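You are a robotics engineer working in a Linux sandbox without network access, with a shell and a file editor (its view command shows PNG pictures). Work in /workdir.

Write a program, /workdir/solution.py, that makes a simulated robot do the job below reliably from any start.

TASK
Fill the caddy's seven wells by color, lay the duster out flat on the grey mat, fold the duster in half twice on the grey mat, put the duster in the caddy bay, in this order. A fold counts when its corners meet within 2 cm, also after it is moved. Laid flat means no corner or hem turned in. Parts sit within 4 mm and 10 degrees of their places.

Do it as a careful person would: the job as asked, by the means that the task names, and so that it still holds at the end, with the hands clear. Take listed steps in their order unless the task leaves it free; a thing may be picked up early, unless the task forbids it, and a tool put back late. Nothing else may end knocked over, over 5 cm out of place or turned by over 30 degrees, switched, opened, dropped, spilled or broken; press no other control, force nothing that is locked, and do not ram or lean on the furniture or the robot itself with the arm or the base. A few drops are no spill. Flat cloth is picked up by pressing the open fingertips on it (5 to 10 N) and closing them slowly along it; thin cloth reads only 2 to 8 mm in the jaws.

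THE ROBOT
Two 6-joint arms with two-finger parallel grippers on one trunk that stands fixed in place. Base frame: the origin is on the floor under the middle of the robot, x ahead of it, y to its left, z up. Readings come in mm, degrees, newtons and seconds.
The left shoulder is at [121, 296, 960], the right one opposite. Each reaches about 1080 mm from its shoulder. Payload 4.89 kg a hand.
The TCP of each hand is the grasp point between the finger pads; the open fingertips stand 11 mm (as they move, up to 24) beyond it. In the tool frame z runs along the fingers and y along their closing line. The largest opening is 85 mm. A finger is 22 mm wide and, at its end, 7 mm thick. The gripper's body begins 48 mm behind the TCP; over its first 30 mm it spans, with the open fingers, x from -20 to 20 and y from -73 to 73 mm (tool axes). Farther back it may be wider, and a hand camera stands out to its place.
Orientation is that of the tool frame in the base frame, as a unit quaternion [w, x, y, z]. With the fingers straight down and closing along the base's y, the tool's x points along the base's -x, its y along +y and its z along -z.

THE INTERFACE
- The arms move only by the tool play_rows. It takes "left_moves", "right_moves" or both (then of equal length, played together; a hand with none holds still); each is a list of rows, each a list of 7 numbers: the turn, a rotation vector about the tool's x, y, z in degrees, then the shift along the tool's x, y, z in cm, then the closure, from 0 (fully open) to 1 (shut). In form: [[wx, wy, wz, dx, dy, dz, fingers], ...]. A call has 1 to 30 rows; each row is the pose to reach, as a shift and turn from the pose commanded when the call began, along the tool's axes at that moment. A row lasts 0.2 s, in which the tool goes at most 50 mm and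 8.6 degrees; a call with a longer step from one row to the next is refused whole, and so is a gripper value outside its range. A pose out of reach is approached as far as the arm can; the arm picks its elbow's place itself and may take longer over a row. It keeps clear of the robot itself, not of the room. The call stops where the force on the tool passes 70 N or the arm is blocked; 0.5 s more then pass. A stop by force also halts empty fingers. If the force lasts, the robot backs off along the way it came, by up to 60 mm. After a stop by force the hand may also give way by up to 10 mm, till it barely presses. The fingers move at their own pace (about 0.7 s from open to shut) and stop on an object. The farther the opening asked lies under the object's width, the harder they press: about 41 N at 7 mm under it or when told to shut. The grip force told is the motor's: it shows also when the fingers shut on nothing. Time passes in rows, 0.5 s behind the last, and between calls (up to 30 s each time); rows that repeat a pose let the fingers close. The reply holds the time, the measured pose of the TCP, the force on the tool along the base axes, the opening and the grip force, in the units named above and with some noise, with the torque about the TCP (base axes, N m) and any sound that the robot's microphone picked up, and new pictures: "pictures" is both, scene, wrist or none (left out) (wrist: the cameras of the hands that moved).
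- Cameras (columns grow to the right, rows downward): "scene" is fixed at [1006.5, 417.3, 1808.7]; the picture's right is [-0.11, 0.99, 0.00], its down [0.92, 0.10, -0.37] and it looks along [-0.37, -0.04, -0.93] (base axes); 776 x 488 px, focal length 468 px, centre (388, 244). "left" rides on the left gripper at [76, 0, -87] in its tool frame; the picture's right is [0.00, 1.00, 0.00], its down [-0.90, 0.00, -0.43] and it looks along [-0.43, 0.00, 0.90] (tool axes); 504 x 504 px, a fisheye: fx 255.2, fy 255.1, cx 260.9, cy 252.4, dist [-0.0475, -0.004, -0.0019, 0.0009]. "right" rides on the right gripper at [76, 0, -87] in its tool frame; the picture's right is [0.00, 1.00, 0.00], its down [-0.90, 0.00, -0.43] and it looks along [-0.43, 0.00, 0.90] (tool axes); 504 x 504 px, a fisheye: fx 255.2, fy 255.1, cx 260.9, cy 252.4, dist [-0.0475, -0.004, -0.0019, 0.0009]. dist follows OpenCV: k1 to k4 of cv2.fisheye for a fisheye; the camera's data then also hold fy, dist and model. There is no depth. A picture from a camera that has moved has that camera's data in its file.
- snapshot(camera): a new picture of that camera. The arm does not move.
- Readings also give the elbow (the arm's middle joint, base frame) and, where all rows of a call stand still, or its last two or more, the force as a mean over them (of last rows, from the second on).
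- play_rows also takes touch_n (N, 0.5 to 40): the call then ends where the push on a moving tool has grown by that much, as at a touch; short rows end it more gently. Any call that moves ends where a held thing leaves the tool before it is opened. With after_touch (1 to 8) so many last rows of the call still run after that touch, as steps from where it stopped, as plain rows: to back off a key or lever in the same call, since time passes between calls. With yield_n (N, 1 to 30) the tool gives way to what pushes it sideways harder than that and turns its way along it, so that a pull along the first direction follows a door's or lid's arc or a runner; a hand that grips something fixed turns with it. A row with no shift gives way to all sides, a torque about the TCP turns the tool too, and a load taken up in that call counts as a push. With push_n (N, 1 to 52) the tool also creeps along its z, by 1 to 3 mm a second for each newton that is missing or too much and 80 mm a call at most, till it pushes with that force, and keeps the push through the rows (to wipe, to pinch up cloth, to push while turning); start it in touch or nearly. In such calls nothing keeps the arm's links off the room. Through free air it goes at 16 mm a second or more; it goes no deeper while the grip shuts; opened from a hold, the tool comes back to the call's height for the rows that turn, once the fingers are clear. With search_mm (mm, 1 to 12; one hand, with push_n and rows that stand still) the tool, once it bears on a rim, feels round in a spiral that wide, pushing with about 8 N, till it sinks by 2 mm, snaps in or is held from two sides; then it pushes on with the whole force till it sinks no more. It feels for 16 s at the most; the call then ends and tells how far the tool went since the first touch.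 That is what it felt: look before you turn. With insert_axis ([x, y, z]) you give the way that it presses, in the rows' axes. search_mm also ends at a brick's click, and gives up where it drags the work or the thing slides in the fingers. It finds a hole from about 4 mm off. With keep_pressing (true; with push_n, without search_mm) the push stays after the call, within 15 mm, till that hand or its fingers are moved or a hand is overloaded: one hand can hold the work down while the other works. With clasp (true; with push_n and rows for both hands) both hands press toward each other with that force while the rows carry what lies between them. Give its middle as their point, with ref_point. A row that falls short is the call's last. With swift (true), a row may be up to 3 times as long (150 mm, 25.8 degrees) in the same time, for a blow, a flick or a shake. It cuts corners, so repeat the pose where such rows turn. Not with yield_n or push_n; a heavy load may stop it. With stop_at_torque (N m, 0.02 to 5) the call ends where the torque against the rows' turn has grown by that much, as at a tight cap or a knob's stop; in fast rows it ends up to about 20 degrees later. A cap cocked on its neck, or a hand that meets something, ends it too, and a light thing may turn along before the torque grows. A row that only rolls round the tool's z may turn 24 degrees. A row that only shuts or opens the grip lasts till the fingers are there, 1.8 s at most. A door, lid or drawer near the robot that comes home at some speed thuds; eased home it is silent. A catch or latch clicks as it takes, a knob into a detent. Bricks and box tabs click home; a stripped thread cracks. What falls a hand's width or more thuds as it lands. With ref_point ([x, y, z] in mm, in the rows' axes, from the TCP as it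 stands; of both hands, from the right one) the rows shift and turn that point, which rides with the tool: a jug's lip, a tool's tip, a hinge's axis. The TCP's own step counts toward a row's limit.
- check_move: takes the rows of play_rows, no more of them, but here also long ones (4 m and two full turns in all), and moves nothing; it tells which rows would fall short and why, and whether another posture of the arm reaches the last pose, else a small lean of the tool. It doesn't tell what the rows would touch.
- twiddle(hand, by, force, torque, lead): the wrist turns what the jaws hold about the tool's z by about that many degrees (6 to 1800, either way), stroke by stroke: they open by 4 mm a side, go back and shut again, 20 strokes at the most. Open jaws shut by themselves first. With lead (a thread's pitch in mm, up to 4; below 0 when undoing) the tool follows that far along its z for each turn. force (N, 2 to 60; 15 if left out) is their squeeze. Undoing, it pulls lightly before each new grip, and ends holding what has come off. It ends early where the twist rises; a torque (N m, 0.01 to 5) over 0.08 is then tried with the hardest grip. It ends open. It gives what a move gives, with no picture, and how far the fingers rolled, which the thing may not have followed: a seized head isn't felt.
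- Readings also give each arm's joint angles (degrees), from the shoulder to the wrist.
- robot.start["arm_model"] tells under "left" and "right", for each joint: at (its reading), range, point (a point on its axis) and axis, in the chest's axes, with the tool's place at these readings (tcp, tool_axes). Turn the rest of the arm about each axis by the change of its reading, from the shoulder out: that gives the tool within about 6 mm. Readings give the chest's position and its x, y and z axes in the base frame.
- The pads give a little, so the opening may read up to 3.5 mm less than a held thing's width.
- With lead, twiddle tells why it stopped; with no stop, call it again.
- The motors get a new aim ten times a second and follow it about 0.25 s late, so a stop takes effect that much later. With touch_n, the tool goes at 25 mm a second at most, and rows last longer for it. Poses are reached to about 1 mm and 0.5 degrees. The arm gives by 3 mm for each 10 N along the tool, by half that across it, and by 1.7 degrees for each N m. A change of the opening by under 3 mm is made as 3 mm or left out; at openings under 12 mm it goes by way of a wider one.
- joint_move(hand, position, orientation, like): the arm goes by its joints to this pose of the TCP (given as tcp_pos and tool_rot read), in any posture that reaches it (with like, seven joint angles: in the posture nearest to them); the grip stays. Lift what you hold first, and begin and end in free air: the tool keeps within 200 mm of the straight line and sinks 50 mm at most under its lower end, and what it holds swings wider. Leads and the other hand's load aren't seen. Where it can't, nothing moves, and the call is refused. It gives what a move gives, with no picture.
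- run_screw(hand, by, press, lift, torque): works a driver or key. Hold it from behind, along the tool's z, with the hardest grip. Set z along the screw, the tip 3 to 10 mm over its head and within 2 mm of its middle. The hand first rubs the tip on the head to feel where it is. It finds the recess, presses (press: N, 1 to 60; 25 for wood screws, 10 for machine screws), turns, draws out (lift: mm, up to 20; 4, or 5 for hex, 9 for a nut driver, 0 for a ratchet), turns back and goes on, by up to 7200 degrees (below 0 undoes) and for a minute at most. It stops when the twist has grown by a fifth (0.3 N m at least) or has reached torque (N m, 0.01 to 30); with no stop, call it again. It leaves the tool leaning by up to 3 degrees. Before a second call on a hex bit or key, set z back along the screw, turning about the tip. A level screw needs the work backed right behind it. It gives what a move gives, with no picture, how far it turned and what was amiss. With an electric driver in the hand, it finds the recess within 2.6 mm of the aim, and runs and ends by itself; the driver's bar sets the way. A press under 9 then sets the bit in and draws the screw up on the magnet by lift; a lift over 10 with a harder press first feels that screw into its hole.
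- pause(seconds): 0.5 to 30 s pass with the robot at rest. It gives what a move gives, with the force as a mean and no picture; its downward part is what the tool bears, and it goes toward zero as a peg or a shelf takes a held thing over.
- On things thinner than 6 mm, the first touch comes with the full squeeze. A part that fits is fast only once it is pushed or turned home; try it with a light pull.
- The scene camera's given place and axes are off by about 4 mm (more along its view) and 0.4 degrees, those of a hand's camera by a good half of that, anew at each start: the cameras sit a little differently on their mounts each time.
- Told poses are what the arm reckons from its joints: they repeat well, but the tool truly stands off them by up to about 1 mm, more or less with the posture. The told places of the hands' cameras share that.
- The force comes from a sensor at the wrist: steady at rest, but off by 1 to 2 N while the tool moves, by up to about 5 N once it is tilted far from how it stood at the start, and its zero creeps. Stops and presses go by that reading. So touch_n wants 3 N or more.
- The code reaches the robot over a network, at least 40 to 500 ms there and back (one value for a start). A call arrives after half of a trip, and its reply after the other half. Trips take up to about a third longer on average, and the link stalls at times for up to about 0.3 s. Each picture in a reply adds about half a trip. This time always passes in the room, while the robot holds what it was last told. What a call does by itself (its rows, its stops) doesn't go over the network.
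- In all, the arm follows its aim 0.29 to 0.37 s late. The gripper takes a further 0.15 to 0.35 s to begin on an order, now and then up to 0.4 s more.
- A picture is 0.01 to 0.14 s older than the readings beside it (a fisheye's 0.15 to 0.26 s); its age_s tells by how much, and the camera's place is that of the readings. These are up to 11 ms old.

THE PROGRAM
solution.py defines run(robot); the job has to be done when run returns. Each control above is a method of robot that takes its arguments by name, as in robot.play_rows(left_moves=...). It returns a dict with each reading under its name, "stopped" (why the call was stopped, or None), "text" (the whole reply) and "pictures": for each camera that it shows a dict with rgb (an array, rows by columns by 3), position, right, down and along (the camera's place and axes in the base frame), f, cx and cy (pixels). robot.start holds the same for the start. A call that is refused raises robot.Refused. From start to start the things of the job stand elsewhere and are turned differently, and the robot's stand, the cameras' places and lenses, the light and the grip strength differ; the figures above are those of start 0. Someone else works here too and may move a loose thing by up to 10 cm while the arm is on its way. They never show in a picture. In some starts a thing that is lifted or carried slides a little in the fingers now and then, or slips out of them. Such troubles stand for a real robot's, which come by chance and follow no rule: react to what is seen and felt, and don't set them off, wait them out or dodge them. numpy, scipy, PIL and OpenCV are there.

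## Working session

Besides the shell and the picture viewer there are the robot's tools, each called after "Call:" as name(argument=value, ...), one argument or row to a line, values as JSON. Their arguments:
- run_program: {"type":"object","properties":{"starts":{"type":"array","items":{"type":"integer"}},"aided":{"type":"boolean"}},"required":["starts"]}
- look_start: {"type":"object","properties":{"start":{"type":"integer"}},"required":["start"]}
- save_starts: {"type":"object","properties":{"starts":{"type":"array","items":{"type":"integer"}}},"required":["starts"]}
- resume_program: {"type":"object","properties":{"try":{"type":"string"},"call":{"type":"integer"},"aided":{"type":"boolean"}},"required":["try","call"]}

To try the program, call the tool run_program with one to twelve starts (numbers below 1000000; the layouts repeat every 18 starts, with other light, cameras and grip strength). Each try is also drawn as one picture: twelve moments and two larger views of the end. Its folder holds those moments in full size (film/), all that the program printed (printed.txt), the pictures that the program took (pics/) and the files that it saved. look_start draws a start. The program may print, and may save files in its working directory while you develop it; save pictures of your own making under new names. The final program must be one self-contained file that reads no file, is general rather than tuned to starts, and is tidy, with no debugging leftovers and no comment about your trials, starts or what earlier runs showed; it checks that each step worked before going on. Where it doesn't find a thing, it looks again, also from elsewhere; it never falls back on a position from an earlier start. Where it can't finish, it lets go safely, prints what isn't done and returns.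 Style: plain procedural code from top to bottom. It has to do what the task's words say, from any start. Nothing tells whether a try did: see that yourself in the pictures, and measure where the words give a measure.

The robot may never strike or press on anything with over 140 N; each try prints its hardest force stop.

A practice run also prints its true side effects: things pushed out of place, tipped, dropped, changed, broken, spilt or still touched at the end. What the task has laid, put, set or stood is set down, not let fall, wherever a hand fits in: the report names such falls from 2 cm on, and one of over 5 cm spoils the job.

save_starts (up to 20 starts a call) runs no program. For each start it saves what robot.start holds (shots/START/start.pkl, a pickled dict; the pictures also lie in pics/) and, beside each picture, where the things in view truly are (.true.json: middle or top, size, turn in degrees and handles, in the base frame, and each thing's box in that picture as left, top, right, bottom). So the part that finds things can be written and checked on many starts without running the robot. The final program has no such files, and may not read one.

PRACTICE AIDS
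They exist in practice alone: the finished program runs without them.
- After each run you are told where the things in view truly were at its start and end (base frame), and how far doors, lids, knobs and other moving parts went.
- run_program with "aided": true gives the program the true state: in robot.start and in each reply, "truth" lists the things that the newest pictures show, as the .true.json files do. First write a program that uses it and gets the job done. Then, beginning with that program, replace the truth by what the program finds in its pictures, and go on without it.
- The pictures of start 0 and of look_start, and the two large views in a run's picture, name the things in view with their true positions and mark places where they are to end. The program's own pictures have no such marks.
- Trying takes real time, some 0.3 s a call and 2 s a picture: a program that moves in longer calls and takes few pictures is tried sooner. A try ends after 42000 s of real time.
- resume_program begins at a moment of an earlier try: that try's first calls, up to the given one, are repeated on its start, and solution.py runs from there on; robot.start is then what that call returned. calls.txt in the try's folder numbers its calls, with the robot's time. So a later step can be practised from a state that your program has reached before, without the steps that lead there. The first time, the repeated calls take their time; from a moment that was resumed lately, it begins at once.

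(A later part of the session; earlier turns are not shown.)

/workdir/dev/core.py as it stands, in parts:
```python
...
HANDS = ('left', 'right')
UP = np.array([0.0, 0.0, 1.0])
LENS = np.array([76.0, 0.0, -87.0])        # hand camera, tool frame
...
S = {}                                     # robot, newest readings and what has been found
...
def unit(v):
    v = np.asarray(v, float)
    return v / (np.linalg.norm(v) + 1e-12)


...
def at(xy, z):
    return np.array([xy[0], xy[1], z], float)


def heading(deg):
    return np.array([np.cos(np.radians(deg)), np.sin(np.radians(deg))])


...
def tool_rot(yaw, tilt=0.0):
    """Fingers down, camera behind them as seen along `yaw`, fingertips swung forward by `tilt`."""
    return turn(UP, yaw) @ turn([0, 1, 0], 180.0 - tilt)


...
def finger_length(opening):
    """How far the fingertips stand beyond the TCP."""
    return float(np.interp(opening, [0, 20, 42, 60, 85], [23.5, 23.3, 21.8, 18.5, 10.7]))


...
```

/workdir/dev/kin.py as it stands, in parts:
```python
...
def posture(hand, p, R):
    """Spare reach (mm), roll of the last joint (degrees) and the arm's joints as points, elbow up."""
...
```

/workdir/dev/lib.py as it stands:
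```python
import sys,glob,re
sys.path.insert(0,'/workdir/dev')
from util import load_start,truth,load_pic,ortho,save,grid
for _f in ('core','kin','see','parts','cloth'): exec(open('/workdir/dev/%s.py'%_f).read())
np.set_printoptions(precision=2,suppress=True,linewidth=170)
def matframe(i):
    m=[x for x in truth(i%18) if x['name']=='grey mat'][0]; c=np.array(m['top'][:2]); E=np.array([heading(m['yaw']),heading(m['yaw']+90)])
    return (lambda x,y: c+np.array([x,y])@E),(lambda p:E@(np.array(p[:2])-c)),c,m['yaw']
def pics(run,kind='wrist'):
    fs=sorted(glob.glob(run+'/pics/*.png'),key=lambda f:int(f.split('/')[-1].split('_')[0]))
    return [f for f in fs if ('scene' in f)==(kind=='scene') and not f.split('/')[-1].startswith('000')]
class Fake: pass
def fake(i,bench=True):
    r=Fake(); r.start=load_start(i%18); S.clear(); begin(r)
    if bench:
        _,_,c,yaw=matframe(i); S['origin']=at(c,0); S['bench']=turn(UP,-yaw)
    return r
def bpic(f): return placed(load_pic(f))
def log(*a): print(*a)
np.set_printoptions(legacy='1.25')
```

Call:
run_program(
  starts=[0,3],
  aided=true,
)

```text
start 0: the program ran to its end; ended at 40 s after 142 calls; force stops 0; side effects: none; picture: runs/055_start0/film.png
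truly, at the start (base frame, mm): paint pot middle [902.0, 544.0, 746.0], turned -174.0 degrees; paint pot middle [1018.0, 430.0, 746.0], turned 88.0 degrees; paint pot middle [834.0, 450.0, 746.0], turned -53.0 degrees; wax stick middle [976.0, 555.0, 745.0], turned -111.0 degrees; wax stick middle [899.0, 426.0, 745.0], turned 79.0 degrees; wax stick middle [957.0, 597.0, 745.0], turned 116.0 degrees; wax stick middle [907.0, 341.0, 745.0], turned 9.0 degrees; duster middle [750.0, 270.0, 736.0], its own corners [[678.0, 295.0, 721.0], [650.0, 208.0, 721.0], [849.0, 327.0, 722.0], [785.0, 398.0, 722.0]], 35% lying open; grey mat top [582.0, 547.0, 722.0], turned -45.0 degrees; caddy bay top [862.0, 108.0, 726.0], turned -45.0 degrees
truly, at the end (base frame, mm): paint pot middle [902.0, 544.0, 746.0], turned -174.0 degrees; paint pot middle [1018.0, 430.0, 746.0], turned 88.0 degrees; paint pot middle [834.0, 450.0, 746.0], turned -53.0 degrees; wax stick middle [976.0, 555.0, 745.0], turned -111.0 degrees; wax stick middle [899.0, 426.0, 745.0], turned 79.0 degrees; wax stick middle [957.0, 597.0, 745.0], turned 116.0 degrees; wax stick middle [907.0, 341.0, 745.0], turned 9.0 degrees; duster middle [750.0, 270.0, 736.0], its own corners [[678.0, 295.0, 721.0], [650.0, 208.0, 721.0], [849.0, 327.0, 722.0], [785.0, 398.0, 722.0]], 35% lying open; grey mat top [582.0, 547.0, 722.0], turned -45.0 degrees; caddy bay top [862.0, 108.0, 726.0], turned -45.0 degrees; work shorts middle [310.0, 776.0, 746.0], its own corners (two of the hem, then the upper outer ends) [[384.0, 811.0, 721.0], [265.0, 680.0, 721.0], [314.0, 787.0, 741.0], [342.0, 773.0, 748.0]], the middle of its top edge [389.0, 798.0, 744.0], 21% lying open; touch-up caddy middle [906.0, 152.0, 738.0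], turned -45.0 degrees

start 3: the program ran to its end; ended at 48 s after 142 calls; force stops 0; side effects: none; picture: runs/055_start3/film.png
truly, at the start (base frame, mm): paint pot middle [931.0, -249.0, 746.0], turned -151.0 degrees; paint pot middle [926.0, -325.0, 746.0], turned 73.0 degrees; paint pot middle [1018.0, -252.0, 746.0], turned 13.0 degrees; wax stick middle [869.0, -263.0, 745.0], turned -116.0 degrees; wax stick middle [827.0, -264.0, 745.0], turned -18.0 degrees; wax stick middle [1026.0, -364.0, 745.0], turned 45.0 degrees; wax stick middle [830.0, -346.0, 745.0], turned -105.0 degrees; duster middle [654.0, -272.0, 735.0], its own corners [[638.0, -208.0, 721.0], [557.0, -256.0, 721.0], [773.0, -309.0, 721.0], [727.0, -180.0, 722.0]], 32% lying open; grey mat top [798.0, 25.0, 722.0], turned -90.0 degrees; caddy bay top [686.0, -483.0, 726.0], turned -90.0 degrees; touch-up caddy middle [748.0, -483.0, 738.0], turned -90.0 degrees
truly, at the end (base frame, mm): paint pot middle [931.0, -249.0, 746.0], turned -151.0 degrees; paint pot middle [926.0, -325.0, 746.0], turned 73.0 degrees; paint pot middle [1018.0, -252.0, 746.0], turned 13.0 degrees; wax stick middle [869.0, -263.0, 745.0], turned -116.0 degrees; wax stick middle [827.0, -264.0, 745.0], turned -18.0 degrees; wax stick middle [1026.0, -364.0, 745.0], turned 45.0 degrees; wax stick middle [830.0, -346.0, 745.0], turned -105.0 degrees; duster middle [654.0, -272.0, 735.0], its own corners [[638.0, -208.0, 721.0], [557.0, -256.0, 721.0], [773.0, -309.0, 721.0], [727.0, -180.0, 722.0]], 32% lying open; grey mat top [798.0, 25.0, 722.0], turned -90.0 degrees; caddy bay top [686.0, -483.0, 726.0], turned -90.0 degrees; work shorts middle [768.0, 380.0, 746.0],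 its own corners (two of the hem, then the upper outer ends) [[845.0, 352.0, 721.0], [668.0, 344.0, 721.0], [779.0, 384.0, 741.0], [789.0, 355.0, 748.0]], the middle of its top edge [840.0, 339.0, 744.0], 21% lying open; touch-up caddy middle [748.0, -483.0, 738.0], turned -90.0 degrees
```

```bash
cd /workdir/dev; python3 - <<'E'
import pickle
o=pickle.load(open('/workdir/runs/055_start0/probe.pkl','rb'))
for tr,t in o[:5]: print(t[:600]); print('--')
E
```

```text
every row is in reach
--
left hand would fall short: row 22, 23, 24 (row 22: the arm would meet the other arm; short by 6.0 mm and 1.0 degrees; another posture of the arm reaches the last pose)
right hand would fall short: row 23, 24 (row 23: the arm would meet the other arm; short by 5.0 mm and 2.0 degrees; another posture of the arm reaches the last pose)
--
every row is in reach
--
every row is in reach
--
every row is in reach
--
```

```bash
cd /workdir/dev; cat > t3.py <<'E'
from lib import *
import pickle
def links(h,p,R):
    b,e,f,w1,w,_=posture(h,p,R)[2]
    out=unit(at(e-b,0)); side=np.cross(UP,out)*S['arms'][h]['side']
    return [(b+side,e+side),(e,f),(f,w1),(w1,w),(w,p-110*R[:,2]),(p-110*R[:,2],p+15*R[:,2]),(p+R@LENS,p+R@LENS*[1,1,1]-30*R[:,2])]
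def gaps(P):
    pts=[np.array([a+np.linspace(0,1,14)[:,None]*(b-a) for a,b in links(h,*P[h][:2])]) for h in HANDS]
    return np.linalg.norm(pts[0][:,None,:,None]-pts[1][None,:,None,:],axis=-1).min((2,3))
ok=[];bad=[]
for i in (0,3):
    fake(i)
    for tr,t in pickle.load(open('/workdir/runs/055_start%d/probe.pkl'%i,'rb')):
        rows=[int(m) for m in re.findall(r'\(row (\d+): the arm would meet',t)]
        other=[int(m) for m in re.findall(r'\(row (\d+): (?!the arm would meet the other)',t)]
        k=min(rows+other+[25])-1
        G=[gaps({h:tr[h][j] for h in HANDS}) for j in range(min(k+1,24))]
        ok+=G[:max(k-1,0)]
        if rows and min(rows)-1==k: bad.append(G[k])
ok=np.array(ok);bad=np.array(bad); print(len(ok),len(bad))
print(ok.min(0).round())
for g in bad[:60]:
    d=g-ok.min(0); i,j=np.unravel_index(d.argmin(),d.shape); print((i,j,int(g[i,j]),int(d[i,j])),end=' ')
from scipy.optimize import minimize
def f(r):
    Rr=r[:,None]+r[None,:]
    return np.sum(np.maximum(0,-(ok-Rr).min((1,2)))**2)+np.sum((bad-Rr).min((1,2))**2)
r=minimize(f,np.full(7,55.),method='Powell').x; Rr=r[:,None]+r[None,:]
print('\n',r.round(),np.sort((bad-Rr).min((1,2))).round(),np.sort((ok-Rr).min((1,2)))[:8].round())
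E
python3 t3.py
```

```text
6020 40
[[268. 243. 132. 132. 178. 199. 188.]
 [284. 125.  70.  17.  24. 147. 116.]
 [367.  31.  29.  22.  16. 116.  74.]
 [367.  31.  29.   8.  11. 116.  74.]
 [383. 102.  85.  24.   1.  22.  29.]
 [429. 176. 148. 116.  14.  22.  29.]
 [371. 176. 118.  92.  10.   9.  12.]]
(5, 3, 141, 25) (1, 0, 443, 159) (0, 5, 266, 68) (1, 0, 426, 142) (2, 0, 531, 163) (2, 0, 472, 104) (3, 5, 119, 3) (3, 5, 162, 46) (2, 0, 373, 5) (0, 2, 162, 30) (3, 5, 158, 41) (4, 2, 107, 23) (3, 5, 116, 0) (1, 0, 288, 4) (3, 5, 148, 31) (3, 5, 123, 6) (3, 5, 152, 35) (1, 0, 243, -39) (6, 5, 38, 29) (6, 2, 128, 10) (5, 3, 141, 25) (3, 5, 153, 37) (3, 5, 154, 38) (6, 3, 140, 48) (6, 3, 134, 43) (3, 5, 113, -2) (3, 5, 120, 4) (3, 5, 124, 7) (3, 5, 172, 56) (5, 3, 153, 37) (3, 5, 144, 27) (2, 3, 80, 58) (3, 5, 159, 43) (3, 5, 192, 76) (3, 5, 151, 34) (6, 3, 92, 1) (3, 5, 161, 45) (3, 5, 148, 32) (3, 5, 157, 40) (6, 2, 138, 20) 
 [  55. -101.  -42.  -12. -170.   51.   -1.] [-49. -39. -35. -24. -19. -17. -11.  -9.  -3.  -1.  -1.   3.   8.  10.  11.  11.  16.  17.  30.  32.  36.  42.  46.  48.  55.  57.  60.  61.  69.  71.  72.  73.  81.
  85.  90. 129. 159. 161. 185. 211.] [-81. -80. -69. -69. -53. -52. -52. -49.]
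```

```bash
cd /workdir/dev; cat >> t3.py <<'E'
n=0
for i in (0,3):
    fake(i)
    for q,(tr,t) in enumerate(pickle.load(open('/workdir/runs/055_start%d/probe.pkl'%i,'rb'))):
        rows=[int(m) for m in re.findall(r'\(row (\d+): ',t)]
        k=min(rows+[25])-1
        G=[gaps({h:tr[h][j] for h in HANDS}).min() for j in range(k)]
        if G and min(G)<60 and n<7: n+=1; print(i,q,k,np.round(G[-5:]),tr['left'][-1][0],tr['right'][-1][0],t[:200])
E
python3 t3.py | tail -12 | cut -c1-330
```

```text
 [429. 176. 148. 116.  14.  22.  29.]
 [371. 176. 118.  92.  10.   9.  12.]]
(5, 3, 141, 25) (1, 0, 443, 159) (0, 5, 266, 68) (1, 0, 426, 142) (2, 0, 531, 163) (2, 0, 472, 104) (3, 5, 119, 3) (3, 5, 162, 46) (2, 0, 373, 5) (0, 2, 162, 30) (3, 5, 158, 41) (4, 2, 107, 23) (3, 5, 116, 0) (1, 0, 288, 4) (3, 5, 148, 31) (3, 5, 123, 6) (3, 5, 152, 35) (1, 0, 243, -39) (6, 5, 38, 29) (6, 2, 128, 10) (5, 3, 141,
 [  55. -101.  -42.  -12. -170.   51.   -1.] [-49. -39. -35. -24. -19. -17. -11.  -9.  -3.  -1.  -1.   3.   8.  10.  11.  11.  16.  17.  30.  32.  36.  42.  46.  48.  55.  57.  60.  61.  69.  71.  72.  73.  81.
  85.  90. 129. 159. 161. 185. 211.] [-81. -80. -69. -69. -53. -52. -52. -49.]
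0 8 24 [33. 27. 17.  1. 17.] [ -42.12 -230.94  852.84] [  39.61 -171.86  848.29] every row is in reach
0 18 24 [109.  96.  80.  66.  52.] [ -24.17 -148.6   785.01] [  -4.82 -215.9   800.68] every row is in reach
0 20 24 [105.  91.  79.  68.  60.] [-160.5  -126.44  887.4 ] [ -75.74 -148.56  902.35] every row is in reach
0 42 24 [85. 68. 51. 35. 19.] [ -16.52 -199.45  877.16] [  59.93 -142.18  871.89] every row is in reach
0 44 24 [89. 74. 59. 47. 39.] [ 60.22 -89.9  876.48] [ 124.21 -198.71  886.95] every row is in reach
0 50 24 [68. 54. 44. 39. 43.] [ 128.95 -108.93  888.16] [  95.28 -204.49  895.64] every row is in reach
0 60 24 [115.  98.  82.  65.  49.] [ -64.74 -187.99  982.52] [  30.15 -171.89  977.57] every row is in reach
```

```bash
cd /workdir/dev; python3 - <<'E'
s=open('t3.py').read()
s=s[:s.index('ok=[];bad=[]')]+'''ok=[];bad=[]
for i in (0,3):
    fake(i)
    for q,(tr,t) in enumerate(pickle.load(open('/workdir/runs/055_start%d/probe.pkl'%i,'rb'))):
        yl,yr=((60.,90.),(-20.,200.),(200.,10.))[q//45]
        P0={'right':(at((230,-230),900),tool_rot(yr,10.)),'left':(at((-150,-50),900),tool_rot(yl))}
        for h in HANDS:
            m=re.search(h+r' hand would fall short: [^(]*\\(row (\\d+): ([^;]*)',t)
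            k=int(m.group(1))-1 if m else 24
            G=[gaps({**P0,h:tr[h][j]}) for j in range(min(k+1,24))]
            ok+=G[:k]
            if m and 'other arm' in m.group(2): bad.append(G[k])
ok=np.array(ok);bad=np.array(bad); print(len(ok),len(bad))
print(ok.min(0).round())
from scipy.optimize import minimize
def f(r):
    Rr=r[:,None]+r[None,:]
    return np.sum(np.maximum(0,-(ok-Rr).min((1,2)))**2)+np.sum((bad-Rr).min((1,2))**2)+0.01*np.sum((r-60)**2)
r=minimize(f,np.full(7,60.),method='Powell').x; Rr=r[:,None]+r[None,:]
print(r.round(),np.sort((bad-Rr).min((1,2))).round(),np.sort((ok-Rr).min((1,2)))[:8].round())
print([tuple(map(int,np.unravel_index((g-Rr).argmin(),g.shape))) for g in bad])
'''
open('t3.py','w').write(s)
E
python3 t3.py
```

```text
12671 54
[[333. 334. 216. 216. 230. 277. 284.]
 [338. 266. 202. 126. 126. 175. 103.]
 [388. 148. 111.  44.  41.  64.   6.]
 [386. 148. 111.  42.  36.  37.   6.]
 [392. 185. 120.  68.  50.  32.   6.]
 [450. 191. 158.  63.  50.   8.  27.]
 [391. 203. 143.  61.  53.  41.  32.]]
[204.  60.  88. -11. -17.  -1. -73.] [-29. -18. -15. -11. -10.  -9.   0.   3.   7.   9.  11.  11.  14.  26.  27.  34.  36.  38.  40.  41.  46.  50.  60.  63.  63.  64.  64.  66.  66.  67.  67.  69.  72.
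  72.  74.  80.  80.  81.  81.  83.  90.  95. 101. 102. 108. 112. 115. 119. 126. 127. 131. 158. 187. 198.] [-75. -74. -65. -65. -64. -61. -61. -55.]
[(2, 2), (2, 2), (0, 0), (2, 2), (0, 0), (2, 2), (0, 0), (2, 2), (2, 2), (0, 0), (0, 0), (2, 2), (2, 2), (2, 2), (0, 0), (0, 0), (0, 0), (0, 0), (2, 2), (0, 0), (0, 0), (0, 0), (0, 0), (0, 0), (0, 2), (0, 0), (0, 0), (0, 0), (0, 0), (0, 0), (0, 0), (0, 0), (0, 0), (0, 0), (0, 0), (0, 0), (0, 0), (0, 0), (0, 0), (0, 0), (0, 0), (0, 0), (0, 0), (0, 0), (0, 0), (0, 0), (0, 0), (0, 0), (0, 0), (0, 0), (0, 0), (0, 0), (2, 2), (0, 0)]
```

```bash
cd /workdir/dev; python3 - <<'E'
s=open('t3.py').read()
s=s[:s.index('ok=[];bad=[]')]+'''
for h in HANDS:
  g='left' if h=='right' else 'right'
  for hyp in ('static','same','final'):
    ok=[];bad=[]
    for i in (0,3):
        fake(i)
        for q,(tr,t) in enumerate(pickle.load(open('/workdir/runs/055_start%d/probe.pkl'%i,'rb'))):
            yl,yr=((60.,90.),(-20.,200.),(200.,10.))[q//45]
            P0={'right':(at((230,-230),900),tool_rot(yr,10.)),'left':(at((-150,-50),900),tool_rot(yl))}
            m=re.search(h+r' hand would fall short: [^(]*\\(row (\\d+): ([^;]*)',t)
            if hyp!='static' and g+' hand would' in t: continue
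            k=int(m.group(1))-1 if m else 24
            G=[gaps({g:P0[g] if hyp=='static' else tr[g][j] if hyp=='same' else tr[g][-1],h:tr[h][j]}).min() for j in range(min(k+1,24))]
            ok.append(min(G[:k]+[999]))
            if m and 'other arm' in m.group(2): bad.append(G[k])
    print(h,hyp,np.sort(ok)[:10].round(),np.sort(bad).round())
'''
open('t3b.py','w').write(s)
E
python3 t3b.py | cut -c1-250; grep -c . ../runs/055_start0/log.txt ../runs/055_start3/log.txt; head -3 ../runs/055_start*/log.txt | cut -c1-200
```

```text
left static [ 42.  49.  88.  95.  96. 107. 109. 120. 124. 128.] [ 86.  93. 115. 115. 121. 130. 134. 161. 168. 184. 189. 209. 210. 211. 213. 216. 239. 274. 286. 293. 300. 329. 344. 357. 358. 379. 387.]
left same [ 1.  1.  4. 12. 12. 16. 16. 19. 22. 25.] [ 53.  63.  67.  83.  85. 126.]
left final [ 2.  2.  2.  4.  5.  6.  7. 12. 16. 16.] [ 53.  63.  67.  83.  85. 126.]
right static [ 6.  6. 27. 32. 34. 36. 40. 41. 42. 42.] [ 64.  64.  79. 117. 119. 136. 155. 159. 162. 162. 163. 173. 185. 191. 193. 195. 204. 204. 237. 240. 257. 264. 264. 287. 300. 313. 318.]
right same [ 1.  1.  4. 12. 12. 16. 16. 19. 22. 25.] [ 69.  75.  91.  94. 100. 101.]
right final [ 3.  4.  4. 11. 12. 16. 16. 19. 25. 25.] [ 69.  70.  91.  94. 103. 117.]grep: ../runs/055_start0/log.txt: No such file or directory
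grep: ../runs/055_start3/log.txt: No such file or directory
head: cannot open '../runs/055_start*/log.txt' for reading: No such file or directory
```

```bash
cd /workdir/dev; python3 - <<'E'
s=open('t3.py').read()
s=s[:s.index('ok=[];bad=[]')]
open('t3c.py','w').write(s)
exec(s)
def tip_pose(tip,R,opening=0.0): return tip-R[:,2]*finger_length(opening)+UP*11*abs(R[2,0])
def rep(tag,P):
    g=gaps(P); o=np.argsort(g.ravel())[:5]; print(tag,[(tuple(map(int,np.unravel_index(k,g.shape))),int(g.ravel()[k])) for k in o])
fake(3); f=heading(91.); N=np.array([0.9,-116.]); O=np.array([-2.6,34.5]); R=tool_rot(91,30.); Ro=tool_rot(271.)
P=tip_pose(at(O-f*40,722),Ro,80)+at(-f*10,70)
for z in (0,85,97):
    rep('047 z%d'%z,{'left':(P,Ro),'right':(tip_pose(at(N+f*15.5,722),R)+at(f*(135-np.sqrt(135**2-z*z))*0.5,z),R)})
rep('049',{'left':(tip_pose(at(O-f*8,722),Ro),Ro),'right':(tip_pose(at(N+f*15.5,722),R),R)})
fake(2)
for x in (-40,-70,-100):
  for yl in (90,270):
    rep('010 %d'%x,{'left':(at((x,65),1040),tool_rot(yl)),'right':(at((x,-185),1040),tool_rot(90,25))})
# the probes again: which pairs are closest in the blocked and in the passed ones
for i in (0,3):
    fake(i); A=[];B=[]
    for q,(tr,t) in enumerate(pickle.load(open('/workdir/runs/055_start%d/probe.pkl'%i,'rb'))):
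        g=min(gaps({h:tr[h][j] for h in HANDS}).min() for j in range(24))
        (B if 'other arm' in t else A).append((int(g),q//45))
    print(i,'ok',sorted(A)[:14],'\n  bad',sorted(B)[-10:],len(B))
E
```

```text
047 z0 [((5, 5), 104), ((5, 4), 151), ((3, 3), 156), ((3, 4), 156), ((2, 4), 156)]
047 z85 [((5, 5), 74), ((3, 4), 102), ((2, 4), 102), ((4, 5), 111), ((2, 3), 114)]
047 z97 [((5, 5), 68), ((3, 4), 92), ((2, 4), 92), ((4, 5), 100), ((2, 3), 109)]
049 [((5, 5), 131), ((3, 4), 161), ((2, 4), 161), ((2, 3), 171), ((3, 3), 171)]
010 -40 [((0, 3), 137), ((0, 2), 137), ((0, 4), 168), ((0, 6), 180), ((6, 5), 194)]
010 -40 [((0, 3), 137), ((0, 2), 137), ((0, 4), 168), ((0, 6), 180), ((1, 3), 217)]
010 -70 [((0, 3), 116), ((0, 2), 116), ((0, 4), 156), ((0, 6), 165), ((6, 5), 194)]
010 -70 [((0, 3), 116), ((0, 2), 116), ((0, 4), 156), ((0, 6), 165), ((1, 3), 201)]
010 -100 [((0, 3), 95), ((0, 2), 95), ((0, 4), 146), ((0, 6), 151), ((1, 3), 184)]
010 -100 [((0, 3), 95), ((0, 2), 95), ((0, 4), 146), ((0, 6), 151), ((1, 3), 184)]
0 ok [(0, 0), (18, 0), (22, 2), (28, 2), (29, 2), (34, 2), (38, 0), (39, 1), (39, 1), (40, 2), (49, 1), (52, 0), (52, 2), (59, 0)] 
  bad [(5, 0), (36, 0), (43, 1), (52, 1), (62, 1), (66, 1), (83, 0), (85, 2), (94, 1), (126, 2)] 13
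3 ok [(0, 0), (4, 2), (11, 2), (12, 2), (15, 1), (16, 2), (24, 1), (40, 2), (42, 1), (44, 0), (45, 2), (47, 2), (51, 1), (51, 2)] 
  bad [(34, 2), (36, 0), (39, 1), (49, 2), (61, 0), (69, 0), (88, 0), (88, 1), (91, 1), (94, 1)] 20
```

```bash
cd /workdir/dev; grep -h "open 0.9[5-9]\|open 1" ../runs/0{11,12,13,14,15,16}_start3/printed.txt ../runs/0{27,28,29}_start3/log.txt 2>/dev/null | cut -c1-130 | head; for r in 011 012 013; do echo "## $r"; sed -n '/^def run/,$p' ../runs/${r}_start3/solution.py | head -24 | cut -c1-170; grep "open" ../runs/${r}_start3/printed.txt | cut -c1-130 | tail -7; done
```

```text
 dn t94 r58 w 42.8 42.8 (-146,-198,1) (144,-203,1) (155,78,1) (-139,75,1) top 15.0 open 0.98
 dn t114 r115 w 42.4 42.0 (-147,-202,1) (130,-202,0) (165,55,1) (-132,76,1) top 23.0 open 0.96
 up t148 r201 w 0.0 0.0 (-154,-213,1) (126,-250,-1) (165,43,1) (-132,69,1) top 16.0 open 0.96
 dn t152 r206 w 34.4 34.0 (-154,-213,1) (126,-250,-1) (165,43,1) (-132,69,1) top 16.0 open 0.96
 up t168 r251 w 1.5 0.0 (-152,-197,47) (123,-255,-1) (165,36,1) (-131,65,1) top 56.0 open 0.96
 dn t173 r258 w 42.4 42.8 (-158,-214,1) (123,-255,-1) (164,36,1) (-133,61,1) top 13.0 open 0.97
 dn t191 r300 w 43.1 43.1 (-155,-197,4) (128,-258,-1) (163,28,1) (-134,53,1) top 27.0 open 0.95
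rel t105 r89 w 43.1 42.8 (-144,90,19) (139,93,24) (162,-179,10) (-135,-190,11) top 24.0 open 0.98
laid t114 r94 w 43.1 42.8 (-144,90,19) (139,93,24) (162,-179,10) (-135,-190,11) top 24.0 open 0.98
start t114 r0 w 43.1 42.8 (-144,90,19) (139,93,24) (162,-179,10) (-135,-190,11) top 24.0 open 0.98
## 011
def run(robot):
    setup(robot)
    C=look('start')
    sg={'left':-1,'right':1}
    pair={'left':0,'right':1}
    for (w,ins,hz,opn) in [(45,15,15,0.5),(30,12,15,0.5),(30,18,3,0.5),(24,8,10,0.6),(36,8,10,0.5),(36,20,22,0.5)]:
        e=unit(C[pair['right']]-C[pair['left']]); n=-np.array([-e[1],e[0]])
        tips={h:M(*(C[pair[h]]-sg[h]*e*16-n*ins),722) for h in H}
        Rs={h:hold_rot(h,tips[h],MY+bearing(n)) for h in H}
        print(w,ins,hz,opn)
        pinch2(tips,Rs,w=w)
        P={h:tcp_for(tips[h],Rs[h]) for h in H}; N=M(*n,0)-M(0,0,0)
        both([{h:(P[h]+UP*50-N*10,None) for h in H}])
        look(' up','left')
        both([{h:(P[h]+UP*hz+N*2,None) for h in H},{**{h:(None,None,opn) for h in H},'n':4},{'n':2},{h:(P[h]+UP*70-N*20,None) for h in H}])
        C=look(' dn','left')
 dn t135 r170 w 43.1 42.8 (-150,-198,3) (127,-237,-1) (164,50,1) (-134,69,1) top 21.0 open 0.94
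 up t148 r201 w 0.0 0.0 (-154,-213,1) (126,-250,-1) (165,43,1) (-132,69,1) top 16.0 open 0.96
 dn t152 r206 w 34.4 34.0 (-154,-213,1) (126,-250,-1) (165,43,1) (-132,69,1) top 16.0 open 0.96
 up t168 r251 w 1.5 0.0 (-152,-197,47) (123,-255,-1) (165,36,1) (-131,65,1) top 56.0 open 0.96
 dn t173 r258 w 42.4 42.8 (-158,-214,1) (123,-255,-1) (164,36,1) (-133,61,1) top 13.0 open 0.97
 up t187 r293 w 2.1 2.1 (-153,-184,46) (127,-226,45) (164,28,1) (-132,57,1) top 61.0 open 0.9
 dn t191 r300 w 43.1 43.1 (-155,-197,4) (128,-258,-1) (163,28,1) (-134,53,1) top 27.0 open 0.95
## 012
def run(robot):
    setup(robot)
    C=look('start')
    sg={'left':-1,'right':1}
    # re-lay by the clean hem with a flip, then fold
    pair={'left':0,'right':1}
    e=unit(C[1]-C[0]); n=-np.array([-e[1],e[0]])
    tips={h:M(*(C[pair[h]]-sg[h]*e*16-n*15),722) for h in H}
    Rs={h:hold_rot(h,tips[h],MY+bearing(n)) for h in H}
    pinch2(tips,Rs,w=45)
    half=np.linalg.norm(tips['left']-tips['right'])/2
    def bar(c,z,e=np.array([1.,0])): return ({h:M(*(np.array(c)+sg[h]*e*half),722+z) for h in H},MY+bearing(e)+90)
    Rs=carry([bar((0,-170),60),bar((0,-100),220),bar((0,-60),310),bar((0,-190),310)],Rs)
    both([{'n':5}])
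    look('hang')
    Rs=carry([bar((0,-195),280),bar((0,-170),240),bar((0,0),80),bar((0,65),25),bar((0,72),15)],Rs)
    look('held','left')
    both([{**{h:(None,None,0.5) for h in H},'n':4},{'n':2},{h:(pose(h)[0]+UP*60,None) for h in H}])
    look('rel','left')
    park('right');park('left')
    C=look('laid')
    e=unit(C[1]-C[0]); n=np.array([-e[1],e[0]])
    pair={'left':3,'right':2}
    e=unit(C[2]-C[3]); n=-np.array([-e[1],e[0]])
hang t97 r65 w 2.1 2.1 (-145,-190,305) (132,-200,295) (159,-203,53) (-136,-199,43) top 319.0 open 0.12
held t101 r81 w 2.1 2.1 (-144,72,15) (131,61,5) (162,-179,10) (-135,-190,11) top 30.0 open 0.9
rel t105 r89 w 43.1 42.8 (-144,90,19) (139,93,24) (162,-179,10) (-135,-190,11) top 24.0 open 0.98
laid t114 r94 w 43.1 42.8 (-144,90,19) (139,93,24) (162,-179,10) (-135,-190,11) top 24.0 open 0.98
held t145 r146 w 1.5 2.1 (-141,89,15) (153,89,5) (143,75,12) (-138,65,22) top 22.0 open 0.48
rel t149 r161 w 42.8 42.4 (-141,89,15) (154,89,5) (144,66,17) (-143,33,13) top 17.0 open 0.48
fold1 t158 r166 w 42.8 42.8 (-141,89,15) (154,89,5) (144,66,17) (-143,33,13) top 17.0 open 0.48
## 013
def run(robot):
    setup(robot)
    C=look('start')
    for h,k,sx,F in (('left',0,1,10),('right',1,-1,30)):
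        x,y=C[k][0]+sx*14,C[k][1]
        R=hold_rot(h,M(x,y,722),MY+90)
        T=lambda y,z,x=x: tcp_for(M(x,y,722+z),R)
        move(h,*[s+(1.0,) for s in route(h,T(y-40,60),R)],(T(y-40,30),R)); look('before',h)
        move(h,(T(y-40,6),R),(T(y+8,5),R),speed=50); look('swept',h)
        move(h,(None,None,None,8),push_n=F); look('pressed',h)
        move(h,(T(y+8,40),R),(T(y-40,30),R),speed=80); look('after',h)
        park(h)
    look('end')
pressed t125 r17 w 0.0 42.8 (-146,104,0) (139,93,24) (162,-179,10) (-135,-190,11) top 24.0 open 0.99
after t127 r22 w 0.0 42.8 (-146,101,10) (139,93,24) (162,-179,10) (-135,-190,11) top 24.0 open 0.99
before t136 r28 w 0.0 0.0 (-146,101,10) (139,93,24) (162,-179,10) (-135,-190,11) top 24.0 open 0.99
swept t139 r34 w 0.0 0.0 (-146,101,10) (146,115,1) (162,-179,10) (-135,-190,11) top 11.0 open 0.99
pressed t142 r40 w 0.0 0.0 (-146,101,10) (146,116,1) (162,-179,10) (-135,-190,11) top 11.0 open 0.99
after t144 r44 w 0.0 0.0 (-146,101,10) (146,114,8) (162,-179,10) (-135,-190,11) top 11.0 open 0.99
end t149 r48 w 0.0 0.0 (-146,101,10) (146,114,8) (162,-179,10) (-135,-190,11) top 11.0 open 0.99
```

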